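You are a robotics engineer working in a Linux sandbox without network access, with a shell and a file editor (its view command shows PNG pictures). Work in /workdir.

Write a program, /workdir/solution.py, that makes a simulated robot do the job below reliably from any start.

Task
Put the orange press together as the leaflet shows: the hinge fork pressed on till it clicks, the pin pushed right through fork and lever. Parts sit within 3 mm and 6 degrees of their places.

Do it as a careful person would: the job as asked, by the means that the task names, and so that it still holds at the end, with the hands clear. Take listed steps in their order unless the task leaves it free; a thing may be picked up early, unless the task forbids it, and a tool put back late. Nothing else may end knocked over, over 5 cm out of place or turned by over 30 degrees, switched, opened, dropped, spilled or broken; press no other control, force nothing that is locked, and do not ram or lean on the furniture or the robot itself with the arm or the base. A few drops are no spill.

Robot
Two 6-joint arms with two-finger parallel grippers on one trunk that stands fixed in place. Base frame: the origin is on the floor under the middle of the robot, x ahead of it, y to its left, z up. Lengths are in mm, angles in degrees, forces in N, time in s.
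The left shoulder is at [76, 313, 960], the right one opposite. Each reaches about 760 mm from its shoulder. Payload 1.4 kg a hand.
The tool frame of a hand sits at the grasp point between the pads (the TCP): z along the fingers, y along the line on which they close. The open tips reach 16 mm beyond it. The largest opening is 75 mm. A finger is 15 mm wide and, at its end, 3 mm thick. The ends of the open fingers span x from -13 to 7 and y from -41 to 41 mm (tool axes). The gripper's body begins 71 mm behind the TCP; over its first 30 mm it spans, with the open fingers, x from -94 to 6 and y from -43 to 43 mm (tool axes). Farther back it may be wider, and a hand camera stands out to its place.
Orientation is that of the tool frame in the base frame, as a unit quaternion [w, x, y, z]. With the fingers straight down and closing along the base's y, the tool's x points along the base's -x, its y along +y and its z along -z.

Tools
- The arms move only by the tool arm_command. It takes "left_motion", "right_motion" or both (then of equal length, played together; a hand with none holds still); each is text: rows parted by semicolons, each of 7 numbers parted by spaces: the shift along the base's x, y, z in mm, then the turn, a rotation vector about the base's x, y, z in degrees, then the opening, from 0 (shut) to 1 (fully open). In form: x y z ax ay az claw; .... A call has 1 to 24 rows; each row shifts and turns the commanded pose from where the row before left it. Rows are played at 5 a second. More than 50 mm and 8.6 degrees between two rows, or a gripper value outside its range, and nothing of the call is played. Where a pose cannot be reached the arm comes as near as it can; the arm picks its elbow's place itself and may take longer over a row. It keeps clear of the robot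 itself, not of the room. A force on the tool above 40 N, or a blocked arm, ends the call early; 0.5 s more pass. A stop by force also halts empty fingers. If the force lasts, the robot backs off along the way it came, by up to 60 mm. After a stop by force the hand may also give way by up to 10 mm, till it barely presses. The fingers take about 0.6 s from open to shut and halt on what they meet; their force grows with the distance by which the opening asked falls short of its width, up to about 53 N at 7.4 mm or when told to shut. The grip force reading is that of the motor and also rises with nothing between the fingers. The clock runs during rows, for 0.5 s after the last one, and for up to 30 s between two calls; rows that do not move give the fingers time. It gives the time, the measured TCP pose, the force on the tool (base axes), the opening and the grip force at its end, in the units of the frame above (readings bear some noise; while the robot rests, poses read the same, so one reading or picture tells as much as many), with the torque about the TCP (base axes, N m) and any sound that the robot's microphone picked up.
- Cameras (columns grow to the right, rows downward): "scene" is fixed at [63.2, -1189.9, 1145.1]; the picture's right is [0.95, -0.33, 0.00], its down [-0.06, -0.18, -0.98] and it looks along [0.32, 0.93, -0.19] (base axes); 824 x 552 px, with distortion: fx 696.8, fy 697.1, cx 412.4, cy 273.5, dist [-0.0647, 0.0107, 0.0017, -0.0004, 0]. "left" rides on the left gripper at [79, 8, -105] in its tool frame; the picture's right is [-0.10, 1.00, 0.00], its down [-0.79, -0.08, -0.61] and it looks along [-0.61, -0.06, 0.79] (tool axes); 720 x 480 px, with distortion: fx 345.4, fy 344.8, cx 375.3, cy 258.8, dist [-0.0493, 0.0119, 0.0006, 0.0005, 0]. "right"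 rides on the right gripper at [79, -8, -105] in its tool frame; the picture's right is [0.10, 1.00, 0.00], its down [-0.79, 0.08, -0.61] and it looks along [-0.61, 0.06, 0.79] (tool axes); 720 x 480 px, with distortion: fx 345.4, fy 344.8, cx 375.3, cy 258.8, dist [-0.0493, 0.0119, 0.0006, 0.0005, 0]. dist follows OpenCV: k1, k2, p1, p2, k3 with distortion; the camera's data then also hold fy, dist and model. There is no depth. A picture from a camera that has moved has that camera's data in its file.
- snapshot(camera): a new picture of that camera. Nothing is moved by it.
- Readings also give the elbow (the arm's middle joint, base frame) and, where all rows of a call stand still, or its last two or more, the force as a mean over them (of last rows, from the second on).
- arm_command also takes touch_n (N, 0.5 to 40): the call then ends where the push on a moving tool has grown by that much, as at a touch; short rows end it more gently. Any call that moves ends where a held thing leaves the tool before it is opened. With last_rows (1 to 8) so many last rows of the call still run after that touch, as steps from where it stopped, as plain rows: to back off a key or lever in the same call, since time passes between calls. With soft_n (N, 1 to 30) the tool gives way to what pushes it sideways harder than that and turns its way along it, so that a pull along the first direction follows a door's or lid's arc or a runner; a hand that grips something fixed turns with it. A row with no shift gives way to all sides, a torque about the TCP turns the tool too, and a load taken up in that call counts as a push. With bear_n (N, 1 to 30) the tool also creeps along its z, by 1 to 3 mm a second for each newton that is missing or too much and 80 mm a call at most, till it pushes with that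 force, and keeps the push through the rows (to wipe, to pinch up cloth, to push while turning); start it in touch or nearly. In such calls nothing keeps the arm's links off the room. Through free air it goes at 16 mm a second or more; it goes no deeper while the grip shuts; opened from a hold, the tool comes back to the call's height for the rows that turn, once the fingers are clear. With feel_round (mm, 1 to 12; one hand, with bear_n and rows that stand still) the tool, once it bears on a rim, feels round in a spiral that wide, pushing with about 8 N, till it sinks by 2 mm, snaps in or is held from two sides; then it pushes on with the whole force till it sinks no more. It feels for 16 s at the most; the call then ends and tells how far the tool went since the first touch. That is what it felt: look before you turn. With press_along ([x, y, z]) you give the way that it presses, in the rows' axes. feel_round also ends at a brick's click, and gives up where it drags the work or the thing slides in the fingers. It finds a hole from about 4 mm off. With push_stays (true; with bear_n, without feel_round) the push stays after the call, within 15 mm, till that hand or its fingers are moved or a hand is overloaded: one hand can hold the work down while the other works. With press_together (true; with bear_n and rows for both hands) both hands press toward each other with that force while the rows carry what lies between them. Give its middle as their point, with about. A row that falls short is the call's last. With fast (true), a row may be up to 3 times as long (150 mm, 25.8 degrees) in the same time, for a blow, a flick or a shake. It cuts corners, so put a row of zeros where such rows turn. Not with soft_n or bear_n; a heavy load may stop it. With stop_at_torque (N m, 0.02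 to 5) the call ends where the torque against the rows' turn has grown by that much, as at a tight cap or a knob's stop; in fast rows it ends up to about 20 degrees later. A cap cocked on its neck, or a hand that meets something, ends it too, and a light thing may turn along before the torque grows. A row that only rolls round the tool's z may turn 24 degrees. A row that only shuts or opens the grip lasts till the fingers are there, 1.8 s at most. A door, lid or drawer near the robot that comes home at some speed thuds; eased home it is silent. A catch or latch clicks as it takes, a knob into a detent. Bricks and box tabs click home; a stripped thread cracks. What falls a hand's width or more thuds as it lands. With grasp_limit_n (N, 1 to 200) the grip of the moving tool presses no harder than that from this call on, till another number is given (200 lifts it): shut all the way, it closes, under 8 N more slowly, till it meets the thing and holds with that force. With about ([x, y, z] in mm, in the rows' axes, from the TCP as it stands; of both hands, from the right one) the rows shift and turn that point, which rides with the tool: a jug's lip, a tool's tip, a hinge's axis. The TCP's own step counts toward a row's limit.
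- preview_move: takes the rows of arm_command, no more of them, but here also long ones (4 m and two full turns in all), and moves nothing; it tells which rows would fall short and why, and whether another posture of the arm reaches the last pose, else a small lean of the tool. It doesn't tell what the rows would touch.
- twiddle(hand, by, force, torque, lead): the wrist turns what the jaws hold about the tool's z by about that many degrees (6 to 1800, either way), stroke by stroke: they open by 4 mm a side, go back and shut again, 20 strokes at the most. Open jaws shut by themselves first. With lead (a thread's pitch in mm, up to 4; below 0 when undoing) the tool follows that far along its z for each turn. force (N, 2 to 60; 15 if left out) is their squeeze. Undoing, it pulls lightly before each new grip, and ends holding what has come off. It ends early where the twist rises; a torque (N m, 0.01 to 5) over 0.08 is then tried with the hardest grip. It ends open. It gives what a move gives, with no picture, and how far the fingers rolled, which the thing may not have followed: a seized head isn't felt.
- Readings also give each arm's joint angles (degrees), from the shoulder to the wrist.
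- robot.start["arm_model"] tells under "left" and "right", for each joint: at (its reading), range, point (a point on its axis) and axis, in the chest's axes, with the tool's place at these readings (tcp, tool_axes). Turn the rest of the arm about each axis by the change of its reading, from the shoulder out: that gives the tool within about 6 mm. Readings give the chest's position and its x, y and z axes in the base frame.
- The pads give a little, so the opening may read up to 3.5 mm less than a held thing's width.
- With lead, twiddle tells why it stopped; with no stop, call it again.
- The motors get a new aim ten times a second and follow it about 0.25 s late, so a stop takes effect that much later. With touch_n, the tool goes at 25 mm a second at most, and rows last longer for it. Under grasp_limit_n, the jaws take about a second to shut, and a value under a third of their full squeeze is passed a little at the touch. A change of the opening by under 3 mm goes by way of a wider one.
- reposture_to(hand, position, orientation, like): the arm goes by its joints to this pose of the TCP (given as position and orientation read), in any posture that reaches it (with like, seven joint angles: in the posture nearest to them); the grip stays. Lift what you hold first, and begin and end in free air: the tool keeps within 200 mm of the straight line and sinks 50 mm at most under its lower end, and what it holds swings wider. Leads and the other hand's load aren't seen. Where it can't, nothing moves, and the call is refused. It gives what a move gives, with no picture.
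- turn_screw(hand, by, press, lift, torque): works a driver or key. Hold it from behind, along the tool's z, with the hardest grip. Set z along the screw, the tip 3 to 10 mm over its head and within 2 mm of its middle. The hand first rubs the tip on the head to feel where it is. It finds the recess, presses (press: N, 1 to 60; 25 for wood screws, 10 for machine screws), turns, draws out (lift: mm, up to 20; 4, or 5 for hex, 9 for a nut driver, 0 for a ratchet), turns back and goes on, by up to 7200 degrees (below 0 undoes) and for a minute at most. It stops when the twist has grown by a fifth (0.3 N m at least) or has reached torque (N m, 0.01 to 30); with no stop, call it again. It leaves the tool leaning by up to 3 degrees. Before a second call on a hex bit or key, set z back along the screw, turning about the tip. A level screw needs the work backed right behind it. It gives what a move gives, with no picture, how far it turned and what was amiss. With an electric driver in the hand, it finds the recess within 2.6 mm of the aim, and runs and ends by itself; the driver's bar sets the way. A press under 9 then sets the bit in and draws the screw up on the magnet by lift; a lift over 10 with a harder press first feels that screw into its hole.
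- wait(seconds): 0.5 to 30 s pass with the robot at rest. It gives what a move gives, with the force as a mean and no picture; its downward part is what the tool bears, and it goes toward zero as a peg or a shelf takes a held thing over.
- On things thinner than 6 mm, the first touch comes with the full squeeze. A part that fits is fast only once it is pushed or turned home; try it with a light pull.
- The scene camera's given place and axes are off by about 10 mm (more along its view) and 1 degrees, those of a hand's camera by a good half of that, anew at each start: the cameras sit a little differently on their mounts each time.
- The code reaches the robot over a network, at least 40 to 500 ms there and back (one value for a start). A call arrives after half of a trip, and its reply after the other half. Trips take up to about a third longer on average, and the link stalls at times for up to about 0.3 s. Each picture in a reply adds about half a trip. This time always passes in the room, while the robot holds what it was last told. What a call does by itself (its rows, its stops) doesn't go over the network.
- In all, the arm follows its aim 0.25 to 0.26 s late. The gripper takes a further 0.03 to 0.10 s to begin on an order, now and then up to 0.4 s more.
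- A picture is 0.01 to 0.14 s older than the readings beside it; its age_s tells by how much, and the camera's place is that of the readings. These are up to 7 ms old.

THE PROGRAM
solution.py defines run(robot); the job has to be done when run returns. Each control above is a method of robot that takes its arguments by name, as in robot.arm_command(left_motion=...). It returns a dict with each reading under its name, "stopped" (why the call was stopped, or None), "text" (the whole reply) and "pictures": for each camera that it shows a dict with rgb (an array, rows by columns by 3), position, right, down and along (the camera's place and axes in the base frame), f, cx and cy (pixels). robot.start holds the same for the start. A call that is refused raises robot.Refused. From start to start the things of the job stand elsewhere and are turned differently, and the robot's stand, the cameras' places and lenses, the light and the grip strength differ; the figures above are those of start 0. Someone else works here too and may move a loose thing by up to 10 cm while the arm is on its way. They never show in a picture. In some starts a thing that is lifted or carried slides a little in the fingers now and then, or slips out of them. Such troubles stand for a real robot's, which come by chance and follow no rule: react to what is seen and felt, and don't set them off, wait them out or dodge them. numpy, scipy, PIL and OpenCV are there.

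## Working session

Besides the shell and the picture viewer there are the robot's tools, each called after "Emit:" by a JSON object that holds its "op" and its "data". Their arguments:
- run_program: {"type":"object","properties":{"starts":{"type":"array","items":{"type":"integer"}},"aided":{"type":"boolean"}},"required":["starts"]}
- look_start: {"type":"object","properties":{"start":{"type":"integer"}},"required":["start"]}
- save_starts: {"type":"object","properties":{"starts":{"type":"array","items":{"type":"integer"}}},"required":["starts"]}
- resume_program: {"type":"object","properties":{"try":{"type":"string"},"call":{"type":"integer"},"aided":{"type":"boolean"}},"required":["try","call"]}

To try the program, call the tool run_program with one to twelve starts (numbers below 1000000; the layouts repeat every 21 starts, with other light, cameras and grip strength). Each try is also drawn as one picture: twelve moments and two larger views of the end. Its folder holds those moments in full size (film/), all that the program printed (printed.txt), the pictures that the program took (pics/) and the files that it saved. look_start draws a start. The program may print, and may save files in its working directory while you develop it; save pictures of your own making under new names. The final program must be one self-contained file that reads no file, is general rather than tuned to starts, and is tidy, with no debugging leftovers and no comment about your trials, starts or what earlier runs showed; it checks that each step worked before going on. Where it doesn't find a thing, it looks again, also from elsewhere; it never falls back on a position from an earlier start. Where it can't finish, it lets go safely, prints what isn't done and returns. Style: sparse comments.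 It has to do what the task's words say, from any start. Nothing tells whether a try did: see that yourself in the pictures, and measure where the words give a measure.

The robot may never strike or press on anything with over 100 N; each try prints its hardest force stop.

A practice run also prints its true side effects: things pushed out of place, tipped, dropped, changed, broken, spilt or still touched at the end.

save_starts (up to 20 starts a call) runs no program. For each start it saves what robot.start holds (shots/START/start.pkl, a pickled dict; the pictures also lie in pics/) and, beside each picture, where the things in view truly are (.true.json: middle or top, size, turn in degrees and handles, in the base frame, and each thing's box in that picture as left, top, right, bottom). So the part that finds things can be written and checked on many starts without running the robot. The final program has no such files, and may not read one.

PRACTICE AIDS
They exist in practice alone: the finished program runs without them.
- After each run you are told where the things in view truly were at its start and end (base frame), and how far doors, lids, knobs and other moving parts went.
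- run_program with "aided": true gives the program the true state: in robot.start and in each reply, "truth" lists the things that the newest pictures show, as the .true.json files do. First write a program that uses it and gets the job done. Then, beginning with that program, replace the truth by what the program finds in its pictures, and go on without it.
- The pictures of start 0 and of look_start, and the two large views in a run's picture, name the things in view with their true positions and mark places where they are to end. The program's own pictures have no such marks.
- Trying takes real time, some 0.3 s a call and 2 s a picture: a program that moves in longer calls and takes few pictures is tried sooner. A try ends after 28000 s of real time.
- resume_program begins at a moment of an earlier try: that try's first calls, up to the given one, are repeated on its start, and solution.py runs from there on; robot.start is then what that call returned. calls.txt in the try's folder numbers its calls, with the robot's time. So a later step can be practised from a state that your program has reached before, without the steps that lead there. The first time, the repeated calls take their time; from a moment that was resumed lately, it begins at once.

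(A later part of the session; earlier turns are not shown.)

```bash
cd /workdir/dev; cat src/e_arm.py
```

```text
# ---------------------------------------------------------------- arms

class Dropped(Exception):
    pass


class Arm:
    """One arm. 'Read' poses and joints are the motors'; all others are corrected by what the camera has seen."""

    # Joint offsets, sag of four joints per metre of lever, shoulder shift, tool nudge.
    PRIOR = np.r_[np.zeros(6), np.radians([0, 0, 8, 0]), np.zeros(9)]
    SPREAD = np.r_[np.radians([1.2, 1.2, 1.2, 2.5, 2.5, 2.5, 1.5, 1.5, 5, 4]), [1.] * 3, [.8] * 3, np.radians([.3] * 3)]
    SOFTNESS = np.radians([.6, .6, 1.7, 5.5, 6.5, 12]) / 1000

    def __init__(self, robot, side):
        self.robot, self.side, self.sign = robot, side, 1 if side == 'left' else -1
        start = robot.start
        model = start['arm_model'][side]
        live = [k for k, axis in enumerate(model['axis']) if any(axis)]
        chest = pose(rigid(np.transpose(start['chest axes'])), start['chest position'])
        self.home, self.range = np.radians(model['at'])[live], np.radians(model['range'])[live]
        self.point, self.axis = apply(chest, model['point'])[live], unit(np.array(model['axis'])[live] @ chest[:3, :3].T)
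        self.flange = chest @ pose(rigid(np.transpose(model['tool_axes'])), model['tcp'])
        self.wrist = self.point[4] + self.axis[4] * (self.axis[4] @ (self.point[5] - self.point[4]))
        self.errors, self.bias, self.sightings = self.PRIOR.copy(), np.eye(4), []
        self.load, self.hold, self.pinch, self.weight = None, None, 0., 0.
        self.parked, self.heard = False, ''
        self.note(start)
        self.command, self.opening = self.read.copy(), 75.
        picture = start['pictures'][side]
        self.mount = self.drawn_mount = inv(self.read) @ camera_pose(picture)
        fingers = picture['rgb'][-50:].reshape(-1, 3).astype(float)
        white = np.median(fingers[fingers.sum(1) < np.percentile(fingers.sum(1), 70)], 0)
        self.white = (white + 1) / (white[0] + 1)

    def chain(self, q):
        """Tool poses, joint points and joint axes for rows of joint angles."""
        q = np.atleast_2d(q)
        R, t, points, axes = np.tile(np.eye(3), (len(q), 1, 1)), np.zeros((len(q), 3)), [], []
        for p, a, angle in zip(self.point, self.axis, (q - self.home).T):
            points.append(R @ p + t)
            axes.append(R @ a)
            K, angle = skew(a), angle[:, None, None]
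            R = R @ (np.eye(3) + np.sin(angle) * K + (1 - np.cos(angle)) * (K @ K))
            t = points[-1] - R @ p
        T = np.tile(np.eye(4), (len(q), 1, 1))
        T[:, :3, :3], T[:, :3, 3] = R, t
        return T @ self.flange, np.stack(points, 1), np.stack(axes, 1)

    def solve(self, T):
        """Joint angles, elbow up, for tool poses; the elbow is stretched where they are too far."""
        T = np.reshape(T, (-1, 4, 4))
        P, A, n = self.point, self.axis, self.axis[1]
        x0, z0 = self.flange[:3, 0], self.flange[:3, 2]
        wrist = T[:, :3, :3] @ apply(inv(self.flange), self.wrist) + T[:, :3, 3]
        swing = angle_about(A[0], self.wrist - P[0], wrist - P[0])
        wrist, x, z = [turned(v, A[0], -swing) for v in (wrist - P[0], T[:, :3, 0], T[:, :3, 2])]
        pitch = angle_about(n, z0, z)
        span = wrist + P[0] - turned(self.wrist - P[3], n, pitch) - P[1]
        upper, fore = P[2] - P[1], P[3] - P[2]
        bend = (dot(span, span) - upper @ upper - fore @ fore) / (2 * norm(upper) * norm(fore))
        elbow = np.arccos(np.clip(bend, -1, 1)) - angle_about(n, upper, fore)
        shoulder = angle_about(n, upper + turned(fore, n, elbow), span)
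        x, z = turned(x, n, -pitch), turned(z, n, -pitch)
        yaw = angle_about(A[4], z0, z)
        roll = angle_about(A[5], x0, turned(x, A[4], -yaw))
        q = self.home + np.c_[swing, shoulder, elbow, pitch - shoulder - elbow, yaw, roll]
        middle = self.range.mean(1)
        return (q - middle + np.pi) % (2 * np.pi) - np.pi + middle

    def slack(self, q):
        """Degrees left to the nearest joint limit or to a stretched elbow."""
        room = np.degrees(np.minimum(q - self.range[:, 0], self.range[:, 1] - q))
        return (room - [0, 0, 24, 0, 12, 0]).min(-1)

    def offsets(self, q, errors):
        T, points, axes = self.chain(q)
        hand = T[:, :3, :3] @ [-44, 0, -120] + T[:, :3, 3]
        lever = dot(axes, cross(hand[:, None] - points, -Z)) / 1000
        return errors[:6] + lever * np.r_[0, errors[6:10], 0]

    def tools(self, q, errors=None):
        """Where the tool is at these read joint angles."""
        e = self.errors if errors is None else errors
        return shift(e[10:13]) @ self.chain(q + self.offsets(q, e))[0] @ nudge(np.eye(4), e[13:]) @ self.bias

    def joints(self, T):
        """The read joint angles that bring the tool to these poses."""
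        e = self.errors
        q = self.solve(shift(-e[10:13]) @ T @ inv(nudge(np.eye(4), e[13:]) @ self.bias))
        return q - self.offsets(q - e[:6], e)

    @property
    def q(self):
        return self.solve(self.read)[0]

    @property
    def tool(self):
        return self.tools(self.q)[0]

    def droop(self, q):
        """How far the load pulls the joints from their command."""
        if self.load is None:
            return np.zeros_like(q)
        T, points, axes = self.chain(q)
        centre = T[:, :3, :3] @ apply(self.hold, self.load.shape.middle) + T[:, :3, 3]
        return (self.SOFTNESS * self.weight * dot(axes, cross(centre[:, None] - points, -Z))).reshape(np.shape(q))

    @property
    def asked(self):
        q = self.solve(self.command)[0]
        return q + self.droop(q)

    @property
    def aimed(self):
        return self.tools(self.asked)[0]

    def note(self, reply):
        quaternion = np.roll(reply[self.side + '_orientation'], -1)
        self.read = pose(Rotation.from_quat(quaternion).as_matrix(), reply[self.side + '_position'])
        self.width, self.force = reply[self.side + '_gripper_width'], np.array(reply[self.side + '_wrist_force'])
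        self.reply = reply
        if self.load is not None:
            self.load.T = self.tool @ self.hold

    def commands(self, Q):
        low, high = self.range.T
        return self.chain(np.clip(Q - self.droop(Q), low + np.radians([.3, .3, 17, .3, .3, .3]), high - np.radians(.3)))[0]

    def play(self, Q, rest=1, **options):
        """Asks for these read joint angles, a row each. Returns why the arm stopped early, if it did."""
        poses = [self.command]
        for T in self.commands(Q) if len(Q) else []:
            last, d = poses[-1], gap(poses[-1], T)
            n = int(max(norm(d[:3]) / 48, np.degrees(norm(d[3:])) / 8.4)) + 1
            poses += [nudge(last, d * (k + 1) / n) for k in range(n)]
        poses += poses[-1:] * rest
        rows = [gap(A, B) * np.r_[1, 1, 1, np.degrees([1, 1, 1])] for A, B in zip(poses, poses[1:])]
        for k in range(0, len(rows), 24):
            text = ';'.join(' '.join('%.3f' % v for v in (*row, self.opening / 75)) for row in rows[k:k + 24])
            self.note(self.robot.arm_command(**{self.side + '_motion': text}, **options))
            stopped = self.reply['stopped'] or 'out of reach' in self.reply['text'] and 'out of reach'
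            self.command, self.heard = poses[min(k + 24, len(rows))], self.heard + str(self.reply.get('heard', ''))
            if self.load is not None and (self.width < .3 * self.pinch or 'left the tool' in str(stopped)):
                self.load = None
                self.anchor()
                raise Dropped
            if stopped:
                log('stopped', self.side, stopped, self.reply['text'].partition('out of reach')[2][:130])  # dev
                self.anchor()
                return stopped

    def anchor(self):
        """Sets the command anew to where the arm is, since a stop leaves it unknown."""
        self.command, T = self.read.copy(), self.commands(self.q[None])[0]
        with suppress(self.robot.Refused):
            self.note(self.robot.reposture_to(
                hand=self.side, position=T[:3, 3].tolist(), like=list(self.reply[self.side + '_joint angles']),
                orientation=np.roll(Rotation.from_matrix(T[:3, :3]).as_quat(), 1).tolist()))
            self.command = T
        log('anchor', self.command is T, apart(self.read, T))  # dev

    def steer(self, T, step=12., rest=1, **options):
        """Commands a straight line to the tool pose T, or as far along it as the arm reaches."""
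        start = self.aimed
        n = int(max(apart(start, T)[0] / step, apart(start, T)[1] / 4)) + 1
        Q = self.joints(np.array([nudge(start, gap(start, T) * (k + 1) / n) for k in range(n)]))
        Q = Q[np.minimum.accumulate(self.slack(Q)) > min(-4, self.slack(self.asked) - 1)]
        return self.play(Q, max(rest, not len(Q)), **options)

    def settle(self, T, within=1., tries=3, way=None, point=np.zeros(3), weights=np.eye(3)):
        """Brings a point of the tool to its place in T by the readings, and returns the weighted miss. With a way,
        each try ends in a run-up along it, so that the joints' friction does not bend a move that goes on that way."""
        def miss():
            return norm(weights @ (apply(T, point) - apply(self.tool, point))) + .2 * apart(self.tool, T)[1]

        goal = self.joints(T)[0]
        back = np.zeros((1, 6)) if way is None else np.outer([1, 1, .5, 0], self.joints(shifted(T, -12 * way))[0] - goal)
        if self.slack(goal) < -4:
            return np.inf
        if apart(self.aimed, T)[0] > 7 or apart(self.tool, T)[0] > 5:
            self.steer(T) if way is None else self.play(goal + back)
        for k in range(tries):
            error = goal - self.q
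            if miss() < within * (1 + .06 * k) or np.abs(error).max() > .1:
                break
            self.play(self.asked + error * max(.9 - .15 * k, .35) + back)
        return miss()

    def grip(self, opening, rows=2, **options):
        self.opening = float(np.clip(opening, 0, 75))
        return self.play([], rows, **options)

    def look(self):
        picture = self.robot.snapshot(camera=self.side)['pictures'][self.side]
        self.read = camera_pose(picture) @ inv(self.drawn_mount)
        view = View(picture, self.tool @ self.mount, self.white, Body(self.fingers, inv(self.mount)))
        view.arm, view.q, self.view = self, self.q, view
        if self.load is not None:
            self.load.T = self.tool @ self.hold
        return view

    def imagine(self, T, width=None):
        """The view that the camera would have from the pose T."""
        return View(self.view.picture, T, hand=Body(hand_shape(self.side, round(width or self.width)), inv(self.mount)))

    @property
    def fingers(self):
        return hand_shape(self.side, round(self.width))

    def trust(self, view):
        """Takes the camera pose that a fit gave the view as the truth near this posture."""
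        self.bias = self.bias @ inv(self.tools(view.q)[0]) @ view.T @ inv(self.mount)

    def find_mount(self, views):
        """Places the camera on the hand by the outlines of the fingers."""
        hands = [Body(v.hand.shape, np.eye(4), rims_only=True) for v in views]
        for v in views:
            v.T, v.hand = self.drawn_mount, None
        d = np.arange(-16.5, 17, 1.5)
        shifts = np.stack(np.meshgrid(d, d, d), -1).reshape(-1, 3)
        outlines = [Outline(v, hand, step=8) for v, hand in zip(views, hands)]
        score = sum(o.rate(o.view.project(o.P - shifts[:, None])) for o in outlines)
        for v in views:
            v.T = shift(shifts[score.argmax()]) @ v.T
        ties = [Tie(views[0], 6, .5, T=self.drawn_mount)] + [Tie(v, .02, .01, views[0]) for v in views[1:]]
        fit(list(zip(views, hands)), ties)
        self.mount = views[0].T
        for v, hand in zip(views, hands):
            v.T, v.hand = self.tools(v.q)[0] @ self.mount, Body(hand.shape, inv(self.mount))

    def spheres(self, q, width, load=np.zeros((0, 3))):
        """Centres and radii that fill the hand, its load and the forearm, for rows of joint angles."""
        T, (_, _, elbow, pitch, yaw, _) = self.tools(q), self.chain(q + self.errors[:6])[1].transpose(1, 0, 2)
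        local, radii = hand_spheres(self.side, round(width))
        limb = [elbow + (pitch - elbow) * t for t in np.linspace(0, 1, 7)] + [(pitch + yaw) / 2, yaw]
        hand = np.r_[load, local] @ T[:, :3, :3].transpose(0, 2, 1) + T[:, None, :3, 3]
        return np.concatenate([hand, np.stack(limb, 1)], 1), np.r_[np.zeros(len(load)), radii, [40] * 6, 46, 44, 52]

    def skin(self, q):
        """Points on a shell round the whole arm, which the other arm may touch but not enter."""
        centres, radii = self.spheres(q[None], self.width)
        _, shoulder, elbow = self.chain(q)[1][0, :3]
        centres, radii = np.r_[centres[0], np.linspace(shoulder, elbow, 7)], np.r_[radii, [45] * 7]
        ball = unit(np.random.default_rng(0).normal(size=(60, 3)))
        few = (radii > 0) | (np.arange(len(radii)) % 8 == 0)
        return np.r_[centres, (centres[few, None] + ball * (radii[few, None, None] + 12)).reshape(-1, 3)]


def camera_pose(picture):
    return pose(rigid(np.c_[picture['right'], picture['down'], picture['along']]), picture['position'])


def sighting(view, outlines, base):
    """What a fitted view says about its camera: joint angles, pose in the base's frame, and a weight matrix."""
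    J = np.vstack([o.slopes()[1] * np.sqrt(o.weight)[:, None] for o in outlines])
    spread = np.linalg.inv(J.T @ J / 2 + 1e-4 * np.eye(6)) + np.diag(np.r_[[.7] * 3, np.radians([.2] * 3)] ** 2)
    return view.q, inv(base.T) @ view.T, np.linalg.cholesky(np.linalg.inv(spread)).T


def calibrate(arms, base):
    """Finds the arms' errors and the place of the base from their sightings of it."""
    arms = [arm for arm in arms if arm.sightings]
    data = [[np.array(column) for column in zip(*arm.sightings)] for arm in arms]

    def unpack(x):
        return nudge(base.T, np.r_[x[:2], 0, 0, 0, x[2] / 100]), Arm.PRIOR + Arm.SPREAD * x[3:].reshape(len(arms), -1)

    def residuals(x):
        T, errors = unpack(x)
        out = [x[3:]]
        for arm, e, (q, seen, W) in zip(arms, errors, data):
            A, B = T @ seen, arm.tools(q, e) @ arm.mount
            miss = dot(W, np.c_[B[:, :3, 3] - A[:, :3, 3], logr(B[:, :3, :3] @ A[:, :3, :3].transpose(0, 2, 1))][:, None])
            out.append((miss / (1 + dot(miss, miss)[:, None] / 40) ** .25).ravel())
        return np.concatenate(out)

    for arm in arms:
        arm.bias = np.eye(4)
    x = np.concatenate([np.zeros(3)] + [(arm.errors - Arm.PRIOR) / Arm.SPREAD for arm in arms])
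    base.T, errors = unpack(least_squares(residuals, x, max_nfev=10, ftol=1e-3).x)
    for arm, e in zip(arms, errors):
        arm.errors = e
```

```bash
cd /workdir/dev; cat src/f_plan.py
```

```text
# ---------------------------------------------------------------- planning

TABLE = 740.
WAYS = (0., .8, 3.)


class Space:
    """How far an arm and its load keep from obstacle points, the table and the robot's stand."""

    def __init__(self, arm, points, load=np.zeros((0, 3)), floor=TABLE):
        self.arm, self.tree, self.load, self.floor = arm, cKDTree(points), load, floor

    def clearance(self, q, width):
        """For each row of joint angles, up to 40 mm."""
        centres, radii = self.arm.spheres(q, width, self.load)
        x, y, z = np.moveaxis(centres, -1, 0)
        stand = np.hypot(np.maximum(x - 150, 0), np.maximum(z - 872, 0))
        shoulder = np.hypot(np.maximum(np.hypot(x - 60, np.abs(y) - 300) - 65, 0), np.maximum(z - 1010, 0))
        room = np.minimum.reduce([stand, shoulder, z - self.floor + 1])
        for pick, bound in ((radii == 0, 43), (radii > 0, 95)):
            room[:, pick] = np.minimum(room[:, pick], self.tree.query(centres[:, pick], eps=.1, distance_upper_bound=bound)[0] - 2.5)
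        return np.minimum((room - radii).min(1), 40)

    def escape(self, q, width, margin):
        """Joint angles along a short straight way from a tight place into free air."""
        T, here = self.arm.tools(q[None])[0], self.clearance(q[None], width)[0]
        best, inward = (here, q[None]), unit((self.arm.point[0] - T[:3, 3]) * [1, 1, 0])
        for way in (Z, Z - T[:3, 2], -T[:3, 2], Z + inward, Z + T[:3, 0], inward, T[:3, 0]) if here < margin else ():
            Q = self.arm.joints(np.array([shifted(T, unit(way) * d) for d in np.arange(0, 130, 9.)]))
            Q = Q[np.minimum.accumulate(self.arm.slack(Q)) > min(1, self.arm.slack(q) - 1)]
            if len(Q):
                room = self.clearance(Q, width)
                room = np.minimum(room, margin) * (np.minimum.accumulate(room) > min(here - 1.5, 5)) - .05 * np.arange(len(Q))
                best = max(best, (room.max(), Q[:room.argmax() + 1]), key=lambda b: b[0])
        return best[1]

    def path(self, start, end, width, margin=24):
        """Joint angles along a clear way between two postures, or None."""
        def trace(*corners):
            return np.vstack([np.linspace(a, b, int(np.abs(b - a).max() / .04) + 2)[1:] for a, b in zip(corners, corners[1:])])

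        def clear(Q):
            return all(self.clearance(Q[k::6], width).min() >= need for k in (2, 5, 0, 3, 1, 4) if k < len(Q))

        if self.arm.slack(end) < -4:
            return None
        need = min(*self.clearance(np.array([start, end]), width), margin) - 2
        if np.abs(end - start).max() < .25 and clear(trace(start, end)):
            return trace(start, end)
        out, back = self.escape(start, width, margin), self.escape(end, width, margin)[::-1]
        start, end = out[-1], back[0]
        need = max(min(*self.clearance(np.array([start, end]), width), margin) - 4, 4)
        rng, n = np.random.default_rng(0), 300
        detour = rng.uniform(0, 1, (n, 1)) * rng.normal([0, -.45, .15, .15, 0, 0], [.15, .3, .35, .35, .15, .1], (n, 6))
        detour[0] = 0
        vias = start + np.sort(rng.choice([0, .1, .3, .5, .7, .9, 1], (n, 2)))[..., None] * (end - start) + detour[:, None]
        vias = vias[self.arm.slack(vias).min(1) > min(2, *self.arm.slack(np.array([start, end]))) - .1]
        corners = np.concatenate([np.tile(start, (len(vias), 1, 1)), vias, np.tile(end, (len(vias), 1, 1))], 1)
        for k in np.argsort(norm(np.diff(corners, axis=1) * [1.5, 1.5, 1.5, 1, 1, .5], axis=2).sum(1)):
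            if self.clearance(vias[k], width).min() > need and clear(trace(*corners[k])):
                return np.vstack([out, out[-1:], trace(*corners[k]), back[:1], back])


def backed(T, way, distance):
    """Tool poses drawn back: upward, and the more against the fingers the greater way is."""
    T = np.array(T)
    T[..., :3, 3] += distance * unit(Z - way * T[..., :3, 2])
    return T


def strain(arm, *poses):
    """A cost for each tool pose that grows toward the arm's limits; its followers in poses count too."""
    slack = np.min([arm.slack(arm.joints(T)) for T in poses], 0)
    return np.where(slack > 3, np.maximum(20 - slack, 0) / 8, np.inf)


def viewpoints(arm, target, near, far, n=700, seed=0):
    """Postures that put the target in the half of the picture above the fingers; with their camera poses."""
    rng = np.random.default_rng(seed)
    to = np.asarray(target) - arm.point[0]
    heading = np.degrees(np.arctan2(to[1], to[0]))
    angles = np.c_[heading + rng.uniform(-100, 100, n), -rng.uniform(-25, 60, n), rng.uniform(-70, 70, n)]
    R = Rotation.from_euler('ZYZ', angles, degrees=True).as_matrix() @ aim(0)
    ray = R @ arm.mount[:3, :3] @ unit(np.c_[rng.uniform(-.35, .35, n), rng.uniform(-.34, -.26, n), np.ones(n)])[..., None]
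    T = np.tile(np.eye(4), (n, 1, 1))
    T[:, :3, :3], T[:, :3, 3] = R, target - rng.uniform(near, far, (n, 1)) * ray[..., 0] - R @ arm.mount[:3, 3]
    q = arm.joints(T)
    good = arm.slack(q) > 6
    return q[good], T[good] @ arm.mount


class Leg:
    """One carry: which arm takes which grasp, and where to."""

    def __init__(self, arm, grasp, origin, way_in, target, way_out, final):
        self.arm, self.grasp, self.final = arm, grasp, final
        self.origin, self.way_in, self.target, self.way_out = origin, way_in, target, way_out


def blindness(arm, part, grasp, T, others=(), back=0):
    """A cost for how little the hand's camera sees of a part that lies at T when the hand is at, or over, its grasp."""
    view = arm.imagine(shifted(T @ grasp.T, back * Z) @ arm.mount, grasp.open)
    depth = apply(inv(view.T) @ T, Outline(view, Body(part.shape, T), others, step=6, most=100).P)[:, 2]
    return 12 if len(depth) < 12 or depth.min() < 55 else max(45 - len(depth), 0) / 8


def plan_leg(arms, part, now, goals, axis, spots, obstacles, others, handicap):
    """The first carry on the cheapest way of a part from its pose now to a goal.
    spots yields lists of poses on the table, which are drawn on while there is no good way without them."""
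    G = np.array([g.T for g in part.grasps])
    tips = np.array([[(x, y * (g.open / 2 + 3), 16, 1) for x in (-5.5, 7.1) for y in (-1, 1)] for g in part.grasps])
    barred = np.array([not g.firm for g in part.grasps])
    tree, skin = cKDTree(obstacles), part.shape.cloud(3)
    spaces = [Space(arm, obstacles) for arm in arms]
    stations, ways = [now] + goals, {}

    def costs(poses, at_goal):
        T = np.array(poses)[:, None] @ G
        lowest = dot(T[:, :, None, 2], tips).min(2)
        good = (T[..., 2, 2] < -.25) & (lowest > TABLE - 1.5) & ~(barred & at_goal)
        T, rows = T[good], np.full((len(arms), *good.shape), np.inf, np.float32)
        more = [shifted(T, -axis * (part.travel + 10))] if at_goal else []
        for row, arm in zip(rows, arms) if len(T) else ():
            row[good] = strain(arm, T, backed(T, .8, 50), *more) + 2 * (1 + T[:, 2, 2]) + np.maximum(T[:, 2, 2] + .6, 0) * 6
        return np.hstack(rows)

    def check(station, column):
        """The best way to come or go at a station, and what its tightness costs."""
        arm, space, grasp = arms[column // len(G)], spaces[column // len(G)], part.grasps[column % len(G)]
        T, at_goal = stations[station] @ grasp.T, 0 < station <= len(goals)
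        own = Space(arm, apply(stations[station], skin))
        if station > len(goals) and tree.query(apply(stations[station], part.shape.cloud(12)))[0].min() < 25:
            C[station] = np.inf
            return 0, np.inf
        room = [40]
        if at_goal:
            q = arm.joints(np.array([shifted(T, -axis * d) for d in np.linspace(3, part.travel + 10, 6)]))
            room.append(space.clearance(q, grasp.width).min())
        options = []
        for way in WAYS:
            q = arm.joints(np.array([backed(T, way, d) for d in (5, 14, 25, 40, 55)]))
            if arm.slack(q).min() > 2:
                width = grasp.width + 10 if station else grasp.open
                least = min(*room, space.clearance(q, width).min(), own.clearance(q, grasp.open).min() + 2)
                options.append((max(8 - least, 0) / 3 + way / 10 if least > 1.5 else np.inf, way))
        cost, way = min(options, default=(np.inf, 0))
        if cost < np.inf and not at_goal:
            cost += sum(blindness(arm, part, grasp, stations[station], others, back) * k for back, k in ((0, 1), (55, .4)))
        return way, cost

    own_cost = np.concatenate([np.array([g.cost for g in part.grasps]) + handicap(arm) for arm in arms]).astype(np.float32)
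    C = np.vstack([costs([now], False), costs(goals, True)])
    first, stop, bearable = 1 + len(goals), 5, 7
    for _ in range(1500):
        route, best = cheapest_route(C, own_cost, first, stop)
        more = next(spots, None) if best > bearable and C[0].min() < np.inf else None
        if more is not None:
            for k in range(0, len(more), 60):
                poses = np.array(more[k:k + 60])
                C = np.vstack([C, costs(poses, False) + norm(poses[:, :3, 3] - now[:3, 3], axis=1)[:, None].astype(np.float32) / 400])
            stations, bearable = stations + more, 40
            continue
        if best == np.inf:
            return None
        fresh = [cell for cell in route if cell not in ways]
        if not fresh:
            (_, column), (station, _) = route[:2]
            leg = Leg(arms[column // len(G)], part.grasps[column % len(G)], now, ways[route[0]], stations[station], ways[route[1]], station < first)
            leg.cost, leg.hops = best, len(route) // 2  # dev
            return leg
        for cell in fresh:
            ways[cell], extra = check(*cell)
            C[cell] += extra
        for cell in ways:
            C[cell] -= .02


def cheapest_route(C, own_cost, first, stop):
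    """C holds the cost of each hold (column) at the start (row 0), at goals and, from row first on, at spots."""
    onward, tables = C[1:first].min(0) + own_cost, [(C[1:first].argmin(0) + 1, None)]
    totals = [C[0] + onward]
    for _ in range(2 if len(C) > first else 0):
        leave = C[first:] + onward
        through = C[first:] + leave.min(1)[:, None]
        onward = through.min(0) + own_cost + stop
        tables.append((through.argmin(0) + first, leave.argmin(1)))
        totals.append(C[0] + onward)
    hops, column = np.unravel_index(np.argmin(totals), np.shape(totals))
    route, station = [], 0
    for target, next_column in tables[hops::-1]:
        route += [(station, column), (target[column], column)]
        station = target[column]
        column = column if next_column is None else next_column[station - first]
    return route, np.min(totals)
```

```bash
cd /workdir/dev; cat src/g_find.py src/h_room.py
```

```text
# ---------------------------------------------------------------- finding things on the table

CELL = 5.
GRID = np.stack(np.meshgrid(np.arange(150, 900, CELL), np.arange(-560, 560, CELL), indexing='ij'), -1)


def table_layers(views, images, others, height, margin=2):
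    """Images of each view laid out on the table's grid and averaged, and how many views show each cell."""
    total, count = 0, 0
    for view in views:
        C = apply(inv(view.T), np.dstack([GRID, np.full(GRID.shape[:2], TABLE + height)]))
        uv = view.pixel(C)
        shown = ((C[..., 2] > 40) * view.inside(uv) * (1 - share(view.cover(others, margin), uv)))
        total, count = total + np.array([share(image, uv) * shown for image in images(view)]), count + shown
    return total / (count + .01), count


def seeds(part, rest, views, others, centre, radius, count):
    """Places where the views agree on a patch of the part's colour and size with wood round it."""
    def blur(layer, mm):
        return cv2.GaussianBlur(layer * weight, (0, 0), mm / CELL) / (cv2.GaussianBlur(weight, (0, 0), mm / CELL) + .15)

    height = apply(rest, part.anchor)[2]
    (colour, wood), seen = table_layers(views, lambda v: (v.masks[part.colour - 1], v.wood), others, height)
    weight = seen / (seen + .25 * len(views) ** .5)
    score = (blur(colour, part.size / 3.5) - blur(colour, part.size)) * ramp(blur(wood, part.size + 15), .1, .45)
    score *= norm(GRID - centre[:2], axis=2) < radius
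    found = []
    while len(found) < count and score.max() > .06:
        found.append(GRID.reshape(-1, 2)[score.argmax()])
        score *= norm(GRID - found[-1], axis=2) > max(part.size * .7, 22)
    return [np.r_[p, TABLE + height] for p in found]


def steady(body, slop=1.):
    """Ties a loose body to lying on the table as body.rest has it or, without a rest, to where it is."""
    if body.rest is None:
        return Tie(body, 8 * slop, 8 * slop)
    flat = pose(rot(Z, heading(body.T @ inv(body.rest))) @ body.rest[:3, :3], (*body.T[:2, 3], TABLE + body.rest[2, 3]))
    degrees = slop * (.7 if np.abs(body.rest[2, :3]).max() > .999 or body.shape.radius < 35 else 3)
    middle = shift(body.shape.middle)
    return Tie(body, (25, 25, 1.5 * slop), (degrees, degrees, 25), T=flat @ middle, at=middle)


def clarity(view, point, radius, others, by_size=True):
    """How large and how freely a ball round the point shows in a view."""
    ball = unit(np.random.default_rng(0).normal(size=(40, 3))) * radius * [.7, .7, .3] + point
    C = apply(inv(view.T), ball)
    free = (C[:, 2] > 40) & view.inside(view.pixel(C)) & (cast(view, view.occluders(others), C / C[:, 2:])[0] > C[:, 2])
    return free.mean() ** 3 * (300 / norm(point - view.T[:3, 3])) ** by_size


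def hunt(part, rest, seed, view, others, slop=1.):
    """Fits of the part, lying as rest, near a seed point in one view: (support, body), the best first."""
    def placed(yaw, at):
        return Body(part.shape, pose(rot(Z, yaw), at) @ shift(-apply(rest, part.anchor)) @ rest, rest)

    def trial(yaw, at, reach):
        outline = Outline(view, placed(yaw, at), others, step=4, most=90)
        pixels, score = slide([outline], reach) if len(outline.P) > 10 else (0, 0)
        return score * len(outline.P) ** .3, yaw, view.onto(view.project(at) + pixels, at[2])[0]

    span = 360 / part.turns(rest)
    reach = 16 if slop < 2 and rest is part.rests[0] else 26
    step = span / np.ceil(span / min(900 / part.shape.radius, 15)) if span > 20 else span
    trials = sorted((trial(yaw, seed, reach) for yaw in np.arange(0, span - 1, step)), key=lambda t: -t[0])
    fits, tried = [], []
    for _, yaw, at in trials:
        if len(fits) < 3 and all(abs((yaw - other + span / 2) % span - span / 2) > 1.5 * step for other in tried):
            tried.append(yaw)
            _, yaw, at = max((trial(yaw + d * step, at, 8) for d in (np.arange(-2, 3) / 4 if span > 20 else [0])), key=lambda t: t[0])
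            body = placed(yaw, at)
            reaches = (12, 8, 6, 4, 3, 2, 2) if slop > 2 else (7, 4, 3, 2, 2)
            fits.append((support(fit([(view, body)], [steady(body, slop)], others, reaches)[0]), body))
    return sorted(fits, key=lambda t: -t[0])


def find(part, views, others, centre=np.zeros(3), radius=2000, rests=None, slop=1., enough=.62):
    """The best fit of a part on the table in these views: its support and its body."""
    best, rests = (0, None), rests or part.rests
    places = [seeds(part, rest, views, others, centre, radius, 5 if len(rests) == 1 else 3) for rest in rests]
    for rank in range(5):
        for rest, seed in [(rest, found[rank]) for rest, found in zip(rests, places) if rank < len(found)]:
            clear = np.array([clarity(v, seed, part.shape.radius, others) for v in views])
            ranked = [views[k] for k in np.argsort(-clear)[:3] if clear[k] > .25 * clear.max()]
            for score, body in hunt(part, rest, seed, ranked[0], others, slop)[:2] if ranked else []:
                if len(ranked) > 1 and score > .25:
                    score = joint_fit(body, ranked, others)
                best = max(best, (score, body), key=lambda t: t[0])
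        if best[0] > enough:
            break
    return best


def joint_fit(body, views, others):
    """Fits a body on the table to several views, whose cameras may give a little. Returns the support."""
    poses = [v.T for v in views]
    ties = [steady(body)] + [Tie(v, 1., .25) for v in views]
    outlines, _ = fit([(v, body) for v in views], ties, others, (7, 4, 3, 2, 2))
    score = support(outlines)
    for v, T in zip(views, poses):
        v.T = T
    return score


# ---------------------------------------------------------------- the room

class Stuck(Exception):
    pass


class Room:
    """What is known of the bench, and how the arms move over it."""

    def __init__(self, robot):
        self.arms, self.kit = [Arm(robot, side) for side in ('left', 'right')], make_kit()
        self.base, self.leaflet, self.parts = None, None, {}
        self.floor, self.clutter, self.bare = TABLE + 150, np.array([[2000., 0, 0]]), np.zeros(GRID.shape[:2], bool)
        self.rng = np.random.default_rng(0)

    def other(self, arm):
        return self.arms[arm is self.arms[0]]

    def bodies(self, *but):
        return [b for b in (self.base, self.leaflet, *self.parts.values()) if b is not None and b not in but]

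    def obstacles(self, *but):
        points = [self.clutter] + [apply(b.T, b.shape.cloud(4 + 6 * (b is self.leaflet))) for b in self.bodies(*but)]
        if self.base is not None and self.leaflet is None:
            points += [apply(self.base.T @ shift(x, 100, 0), leaflet_shape().cloud(15)) for x in (-200, 80)]
        return np.vstack(points)

    def space(self, arm):
        points = np.r_[self.obstacles(arm.load), self.other(arm).skin(self.other(arm).q)]
        if arm.load is None:
            return Space(arm, points, floor=self.floor)
        return Space(arm, points, apply(arm.hold, arm.load.shape.cloud(8)), self.floor)

    def move(self, arm, q, rest=2, shoo=True):
        """Takes the arm to a posture by a clear way, sending the other arm aside if need be. False if there is none."""
        arm.bias = np.eye(4)
        way, other = self.space(arm).path(arm.q, q, max(arm.width, arm.opening)), self.other(arm)
        stopped = 'out of reach'
        if way is not None:
            arm.parked = False
            stopped = arm.play(np.r_[way[1:-1:2], [q]], rest)
            if not stopped and rest and apart(arm.tool, arm.aimed)[0] > 20:
                log('move fell short', arm.side, apart(arm.tool, arm.aimed))  # dev
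                arm.steer(arm.tool)
                return False
        else:  # dev
            log('no way', arm.side, np.degrees(q))  # dev
        if stopped == 'out of reach' and shoo and other.load is None and not other.parked:
            self.park(other, False)
            return self.move(arm, q, rest, False)
        return not stopped

    def park(self, arm, shoo=True):
        if not arm.parked:
            arm.parked = self.move(arm, arm.joints(pose(aim(0, 10), (300, arm.sign * 430, 985)))[0], 0, shoo)

    def look_at(self, arm, target, radius, near, far, merit=lambda q: 0, ignore=(), steep=.7):
        """A view of a place from where it shows freely, or None."""
        q, cameras = viewpoints(arm, target, near, far, seed=self.rng.integers(1 << 30))
        if not len(q):
            return None
        space, others = self.space(arm), self.bodies(*ignore)
        score = merit(q) - .25 * norm(q - arm.q, axis=1) + 1.5 * np.minimum(-cameras[:, 2, 2], steep)
        picks = [k for k in np.argsort(-score)[:60] if space.clearance(q[k:k + 1], arm.width)[0] > 30][:12]
        for k in sorted(picks, key=lambda k: -score[k] - 3 * clarity(arm.imagine(cameras[k]), target, radius, others, False))[:3]:
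            if self.move(arm, q[k]):
                return arm.look()

    def survey(self):
        views = []
        for arm in self.arms:
            views += self.first_sight(arm)
            for _ in range(5):
                seen = np.array([s[0] for s in arm.sightings])
                view = self.look_at(arm, apply(self.base.T, (-50, 0, 50)), 110, 270, 400, ignore=[self.base],
                                    merit=lambda q: 1.5 * np.minimum(norm((q[:, None] - seen) * [1, 1, 1, 1, 1, .6], axis=2).min(1), 1.5))
                if view is not None:
                    views.append(view)
                    self.sight_base(view, 50 if len(seen) < 3 else 24)
            for x, y in ((620, 270), (340, 230)):
                views.append(self.look_at(arm, np.array([x, arm.sign * y, TABLE]), 130, 300, 400))
            self.park(arm)
        views = [v for v in views if v is not None]
        for view in views:
            view.T = view.arm.tools(view.q)[0] @ view.arm.mount
        mark('survey', (self, views))  # dev
        self.find_leaflet(views)
        self.find_parts(views)
        self.map_table(views)
        self.floor = TABLE

    def first_sight(self, arm):
        """Places the camera on the hand, and looks round until it has seen the base."""
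        views = []
        for x, y, yaw, tilt in ((340, 170, -25, 20), (350, 60, -40, 25), (340, 200, -10, 10), (330, 220, 10, 25), (330, 50, -60, 10)):
            if not self.move(arm, arm.joints(pose(aim(arm.sign * yaw, tilt), (x, arm.sign * y, 980)))[0]):
                continue
            views.append(arm.look())
            if len(views) == 1:
                arm.grip(0, 4)
                arm.find_mount(views + [arm.look()])
                arm.grip(75, 4)
            score, body = find(BASE, views[-1:], [], slop=5)
            if score > .6:
                if self.base is None:
                    self.base = Body(BASE.shape, pose(rot(Z, np.degrees(angle_about(Z, X, body.T[:3, 0]))), (*body.T[:2, 3], TABLE)))
                views[-1].T = self.base.T @ inv(body.T) @ views[-1].T
                self.floor = TABLE + 85
                if self.sight_base(views[-1], 8):
                    return views
        raise Stuck('the base of the press was not found')

    def sight_base(self, view, reach):
        outlines, _ = register(view, [self.base], reach, spins=(-3, 0, 3) if reach > 30 else (0,))
        if support(outlines, 150) > .6:
            view.arm.sightings.append(sighting(view, outlines, self.base))
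            calibrate(self.arms, self.base)
            return True

    def find_leaflet(self, views):
        """The leaflet stands somewhere behind the base."""
        offsets = np.stack(np.meshgrid(np.arange(-180, 181, 5.), np.arange(-50, 61, 4.), 0), -1).reshape(-1, 3) @ self.base.T[:3, :3].T
        best = []
        for yaw in np.arange(-8, 9, 2):
            body = Body(leaflet_shape(), self.base.T @ pose(rot(Z, yaw), (-62, 125, 0)), rims_only=True)
            score = sum(o.rate(o.view.project(apply(body.T, o.P) + offsets[:, None]))
                        for o in (Outline(v, body, [self.base], step=15, most=50, margin=-100) for v in views) if len(o.P))
            best.append((np.max(score), shifted(body.T, offsets[np.argmax(score)])))
        body.T = max(best, key=lambda b: b[0])[1]
        if joint_fit(body, views, [self.base]) > .4:
            self.leaflet = body

    def find_parts(self, views):
        for name in ('lever', 'ring', 'funnel', 'strainer', 'sleeve', 'fork', 'pin'):
            score, body = find(self.kit[name], views, self.bodies(), rests=self.kit[name].rests[:1])
            log('found', name, '%.2f' % score, body and apply(body.T, body.shape.middle))  # dev
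            if score > .5:
                self.parts[name] = body

    def map_table(self, views):
        """Marks bare wood, where parts may be set down, and the things that are no part of the job."""
        (wood, clay), _ = table_layers(views, lambda v: (v.wood, np.minimum(v.light, v.masks[ORANGE - 1])), self.bodies(), 0, 5)
        under = cKDTree(np.vstack([apply(b.T, b.shape.cloud(8))[:, :2] for b in self.parts.values()] or [[0, 0]])).query(GRID)[0] < 25
        self.bare = (wood > .5) | under
        clay = cv2.morphologyEx(((clay > .6) & ~under).astype(np.uint8), cv2.MORPH_OPEN, np.ones((2, 2))) > 0
        self.clutter = np.vstack([self.clutter] + [level(GRID[clay], TABLE + z) for z in (12, 30)])
```

```bash
cd /workdir/dev; cat src/i_parts.py
```

```text
# ---------------------------------------------------------------- loose parts

CARRIERS = {'funnel': 'ring', 'strainer': 'funnel', 'lever': 'fork', 'pin': 'fork'}


class Bench(Room):
    """Finding, taking and setting down the parts."""

    def __init__(self, robot):
        super().__init__(robot)
        self.seated, self.failures, self.last_seen = [], [], {}

    def built(self):
        return [self.base] + [self.parts[name] for name in self.seated]

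    def missing(self):
        return [name for name in self.kit if name not in self.seated]

    def axis(self, name):
        return self.goal(name)[:3, :3] @ self.kit[name].way

    def goal(self, name):
        """The seat of a part, on what carries it."""
        below = CARRIERS.get(name)
        if below is None:
            return self.base.T @ self.kit[name].seat
        carrier = self.parts[below].T
        if below == 'funnel':
            carrier = pose(self.base.T[:3, :3], carrier[:3, 3] + 55 * (carrier[:3, 2] - Z))
        return carrier @ inv(self.kit[below].seat) @ self.kit[name].seat

    def offset(self, name):
        """How far a part is short of its seat, how far its mouth has to go to the side (press axes), and its tilt."""
        part, goal, T = self.kit[name], self.goal(name), self.parts[name].T
        T = T @ part.twin(T, goal)
        d = part.mouth - apply(inv(goal) @ T, part.mouth)
        return d @ part.way, d - part.way * (d @ part.way), apart(T, goal)[1]

    def engaged(self, name):
        part, (along, aside, tilt) = self.kit[name], self.offset(name)
        return -4 < along < part.travel - 3.5 and norm(part.tight @ aside) < 3.5 and norm(aside) < 12 and tilt < 9

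    def spots(self, name):
        """Poses on bare wood where a part may be set down for a new grasp: upright ones, then all others."""
        part, margin = self.kit[name], cv2.distanceTransform(self.bare.astype(np.uint8), cv2.DIST_L2, 3) * CELL
        taken = cKDTree(self.obstacles(self.parts[name])[:, :2])
        leaning = [resting(part.shape, rot(Z, a) @ [.85, 0, .5]) for a in (0, 90, 180, 270) if name in ('ring', 'strainer')]
        for rests, stride in ((part.rests[:1], 10), (part.rests[1:] + leaning, 20)):
            places = GRID[::stride, ::stride][margin[::stride, ::stride] > 35]
            places = places[(places[:, 0] > 230) & (places[:, 0] < 620) & (np.abs(places[:, 1]) < 380)]
            poses = [pose(rot(Z, yaw), (*p, TABLE)) @ shift(-apply(rest, part.anchor) * [1, 1, 0]) @ rest
                     for p in places[taken.query(places)[0] > 45] for rest in rests for yaw in range(0, 360 // part.turns(rest), 30)]
            cells = [np.rint((apply(T, part.shape.cloud(25))[:, :2] - GRID[0, 0]) / CELL).astype(int) for T in poses]
            yield [T for T, c in zip(poses, cells) if margin[tuple(np.clip(c, 0, np.array(margin.shape) - 1).T)].min() > 10]

    def handicap(self, name, arm):
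        """Costs for the grasps that are like ones that have failed."""
        G = np.array([g.T for g in self.kit[name].grasps])
        near = [norm((G - T)[:, :3] / [.6, .6, .6, 25], axis=(1, 2)) for who, what, T in self.failures if (who, what) == (arm, name)]
        return sum(2.5 * np.exp(-d ** 2) for d in near)

    def lose(self, name):
        if name in self.parts:
            self.last_seen[name] = self.parts.pop(name).T

    def respot(self, name, view):
        """Refits a loose part in a new view, searching round its last place if it is not there."""
        part, body = self.kit[name], self.parts[name]
        others, fresh = self.bodies(body), Body(body.shape, body.T, body.rest)
        middle = apply(body.T, body.shape.middle)
        if body.rest is None:
            self.align(view)
        outline = Outline(view, fresh, others, step=5, most=120)
        if len(outline.P) > 8:
            pixels, _ = slide([outline], 8 if body.rest is None else 24)
            fresh.T = shifted(fresh.T, view.T[:3, :2] @ (pixels / view.f * np.median(outline.place()[0][:, 2])))
        outlines, _ = fit([(view, fresh)], [steady(fresh, .3 if body.rest is None else 1.3)], others, (9, 6, 4, 3, 2, 2))
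        score = support(outlines)
        log('respot', name, '%.2f' % score, gap(body.T, fresh.T) * DEG); shot('respot', outlines)  # dev
        if score < .6:
            score, fresh = max((score, fresh), find(part, [view], others, middle, 160), key=lambda t: t[0])
            log('  search', '%.2f' % score, gap(body.T, fresh.T) * DEG)  # dev
        if score > .5:
            twin = part.twin(fresh.T, body.T)
            body.T, body.rest = fresh.T @ twin, None if fresh.rest is None else fresh.rest @ twin
            return True
        self.lose(name)

    def align(self, view):
        """Corrects an arm by its view of the press, if that shows enough of it, or finds that the press has moved."""
        def registered():
            view.T = start
            return support(register(view, built, 20, others, mm=2.5, degrees=.7)[0]) > .5

        others, built, start = self.bodies(), self.built(), view.T
        points, poses = sum(len(Outline(view, b, others).P) for b in built), [b.T for b in built]
        if points > 60 and registered():
            return view.arm.trust(view)
        view.T = start
        score, base = find(BASE, [view], self.bodies(*built), self.base.T[:3, 3], 250) if points > 150 else (0, None)
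        if score > .5 and (apart(base.T, self.base.T)[0] > 8 or apart(base.T, self.base.T)[1] > 4):
            for body in built:
                body.T = pose(rot(Z, heading(base.T)), (*base.T[:2, 3], TABLE)) @ inv(poses[0]) @ body.T
            log('PRESS MOVED?', score, gap(poses[0], self.base.T) * DEG)  # dev
            if registered():
                return view.arm.trust(view)
            for body, T in zip(built, poses):
                body.T, view.T = T, start

    def seek_on_press(self, name):
        """Looks for a part where it was last seen and on the way to its seat."""
        part, best = self.kit[name], (.55, None)
        views = [self.look_at(arm, apply(self.goal(name), part.shape.middle), 60, 200, 330, ignore=self.built()) for arm in self.arms]
        views, others = [v for v in views if v is not None], self.bodies()
        for view in views:
            self.align(view)
        bodies = [Body(part.shape, shifted(self.goal(name), -self.axis(name) * d), None) for d in np.arange(0, part.travel, 4)]
        ratings = [sum(slide([Outline(v, b, others, step=5, most=120)], 4)[1] for v in views) for b in bodies]
        trials = [bodies[k] for k in {0, *np.argsort(ratings)[-3:]}] + [Body(part.shape, self.last_seen[name], None)]
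        for body in trials if views else ():
            outlines, _ = fit([(v, body) for v in views], [steady(body, .5)], others, (8, 5, 3, 2, 2))
            best = max(best, (support(outlines), body), key=lambda t: t[0])
            log('on press', name, '%.2f' % support(outlines), gap(self.goal(name), body.T) * DEG); shot('press', outlines)  # dev
        return best[1], views

    def seek(self, name):
        """Looks for a part from above, near its last place first and then all over the bench."""
        part, body, views = self.kit[name], None, []
        places = [(x, y, TABLE) for x in (380, 600) for y in (-250, 0, 250)]
        self.floor = TABLE + 85
        if name in self.last_seen:
            middle = np.r_[apply(self.last_seen[name], part.shape.middle)[:2], TABLE]
            if norm(middle - apply(self.base.T, (-40, 0, 0))) < 110:
                body, views = self.seek_on_press(name)
            places = [middle] * 3 + sorted(places, key=lambda p: norm(p - middle))
        for place in np.array(places if body is None else []):
            known = np.array([v.T[:3, 3] for v in views[-2:]] + [np.zeros(3)])
            for arm in sorted(self.arms, key=lambda a: -a.sign * place[1]):
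                fresh = lambda q: np.minimum(norm((arm.tools(q) @ arm.mount)[:, None, :3, 3] - known, axis=2).min(1), 150) / 100
                view = self.look_at(arm, place, 110, 260, 380, fresh)
                if view is not None:
                    views = views[-2:] + [view]
                    break
            score, body = find(part, views, self.bodies(), place, 330) if views else (0, None)
            log('seek', name, '%.2f' % score, body and (apply(body.T, body.shape.middle), body.T[2, :3]))  # dev
            mark('seek_' + name, (self, views, place))  # dev
            if score > (.75 if len(views) == 1 else .55):
                break
            body = None
        self.floor = TABLE
        if body is None:
            raise Stuck(f'the {name} was not found')
        self.parts[name] = body

    def take(self, name, leg):
        """Grips a part. False if it was not where the plan had it, or was missed."""
        arm, grasp, body = leg.arm, leg.grasp, self.parts[name]
        above = backed(leg.origin @ grasp.T, leg.way_in, 55)
        arm.opening = grasp.open
        if not self.move(arm, arm.joints(above)[0]):
            self.failures.append((arm, name, grasp.T))
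            return False
        for looks in range(4):
            found = self.respot(name, arm.look())
            wanted = body.T @ grasp.T
            if not found or apart(leg.origin @ grasp.T, wanted)[0] > 18 or apart(leg.origin, body.T)[1] > 10:
                self.failures += [(arm, name, grasp.T)] * (looks > 0 or not found)
                arm.steer(above)
                return False
            miss = gap(np.eye(4), inv(wanted) @ arm.tool)
            log('take miss', miss * DEG)  # dev
            if looks == 3 or norm(miss / [2.5, 1.5, 2, .05, .08, .05]) < 1.2:
                break
            if norm(miss[:3]) > 25:
                arm.steer(backed(wanted, leg.way_in, 30), rest=0)
            arm.settle(wanted)
        hold = inv(arm.tool) @ body.T
        arm.grip(0, 4)
        log('gripped', arm.width, arm.reply[arm.side + '_grip_force'])  # dev
        if abs(arm.width + 1 - grasp.width) > 4.5 or arm.width < .5:
            arm.grip(grasp.open, 3)
            arm.steer(above)
            self.failures.append((arm, name, grasp.T))
            return False
        slip = gap(np.eye(4), hold @ grasp.T) * [1, 0, 1, 0, 1, 0]
        arm.load, arm.hold, arm.pinch = body, nudge(np.eye(4), slip) @ inv(grasp.T), arm.width
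        arm.weight = self.kit[name].weight
        return True

    def feel(self, arm):
        """Finds how a part sits in the hand. False if that cannot be seen."""
        view, body, others, best = arm.look(), arm.load, self.built(), (.4, None)
        for turns in ([0], np.arange(-60, 61, 5)):
            trials = []
            for turn in turns:
                body.T = arm.tool @ pose(rot(Y, turn), 6 * Z) @ shift(-6 * Z) @ arm.hold
                pixels, rating = slide([Outline(view, body, others, step=5, most=120)], 10 if len(turns) == 1 else 30)
                depth = apply(inv(view.T), arm.tool[:3, 3])[2]
                trials.append((rating, shifted(body.T, view.T[:3, :2] @ (pixels / view.f * depth))))
            for _, body.T in sorted(trials, key=lambda t: -t[0])[:3]:
                outlines, _ = fit([(view, body)], [self.in_hand(view, 1 if len(turns) == 1 else 4)], others, (9, 6, 4, 3, 2, 2))
                best = max(best, (support(outlines), body.T), key=lambda t: t[0])
                log('feel %.2f' % support(outlines), gap(np.eye(4), inv(arm.tool) @ body.T @ inv(arm.hold)) * DEG); shot('feel', outlines)  # dev
            if best[0] > .6:
                break
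        if best[1] is not None:
            arm.hold = inv(arm.tool) @ best[1]
        body.T = arm.tool @ arm.hold
        if best[0] < .6:
            arm.play([])
        return best[1] is not None

    def in_hand(self, view, slop=1.):
        arm, mm, degrees = view.arm, np.array([2.5 * slop, .7, 2.5 * slop]), np.array([2, 5 * slop, 2])
        return Tie(arm.load, mm, degrees, view, np.eye(4), inv(arm.hold), inv(arm.mount))

    def carry(self, arm, T):
        """Takes the held part to the pose T. False if there is no way or its hold is unclear."""
        return any(self.move(arm, arm.joints(T @ inv(arm.hold))[0]) for _ in range(2)) and self.feel(arm)

    def let_go(self, arm, width, way):
        """Eases the arm, opens the fingers and draws them away."""
        arm.weight = 0
        arm.steer(arm.tool)
        arm.load = None
        arm.grip(width, 3)
        arm.steer(backed(arm.tool, way, 55), 8)

    def put_back(self, name, leg):
        arm, T = leg.arm, leg.origin @ leg.grasp.T
        self.failures.append((arm, name, leg.grasp.T))
        log('put back')  # dev
        if self.parts[name].rest is not None and self.move(arm, arm.joints(backed(T, leg.way_in, 55))[0]):
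            arm.steer(T, 5, touch_n=8)
            self.let_go(arm, leg.grasp.open, leg.way_in)
        else:
            self.put_away(name, arm)
        self.lose(name)

    def put_away(self, name, arm):
        """Lowers a held part, turned as it is, onto the nearest bare wood that the arm can get to."""
        body = self.parts[name]
        points = apply(body.T, body.shape.cloud(12))
        middle, low = points.mean(0), min(points[:, 2].min(), arm.tool[2, 3] - 18)
        margin = cv2.distanceTransform(self.bare.astype(np.uint8), cv2.DIST_L2, 3) * CELL
        places = GRID[::6, ::6][margin[::6, ::6] > 50]
        room = np.minimum(cKDTree(self.obstacles(body)[:, :2]).query(places)[0] - body.shape.radius, 50)
        for p in places[np.argsort(norm(places - middle[:2], axis=1) - 8 * room)]:
            T = shifted(arm.tool, np.r_[p - middle[:2], TABLE - low])
            q = arm.joints(np.array([shifted(T, 45 * Z), T]))
            if arm.slack(q).min() > 0 and self.space(arm).clearance(q[:1], 75)[0] > 15 and self.move(arm, q[0]):
                arm.steer(T, 5, touch_n=8)
                break
        self.let_go(arm, arm.width + 24, 0)

    def set_down(self, name, leg):
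        arm, body = leg.arm, self.parts[name]
        if not self.carry(arm, backed(leg.target @ inv(arm.hold), leg.way_out, 40) @ arm.hold):
            return False
        wanted = leg.target @ inv(arm.hold)
        arm.settle(shifted(wanted, 5 * Z), 1.5, 2)
        arm.steer(shifted(wanted, -4 * Z), 2.5)
        log('set down', gap(wanted, arm.tool) * DEG)  # dev
        self.let_go(arm, leg.grasp.open, leg.way_out)
        body.T, body.rest = leg.target, shifted(leg.target, -np.r_[leg.target[:2, 3], TABLE])
        self.respot(name, arm.look())
        return True
```

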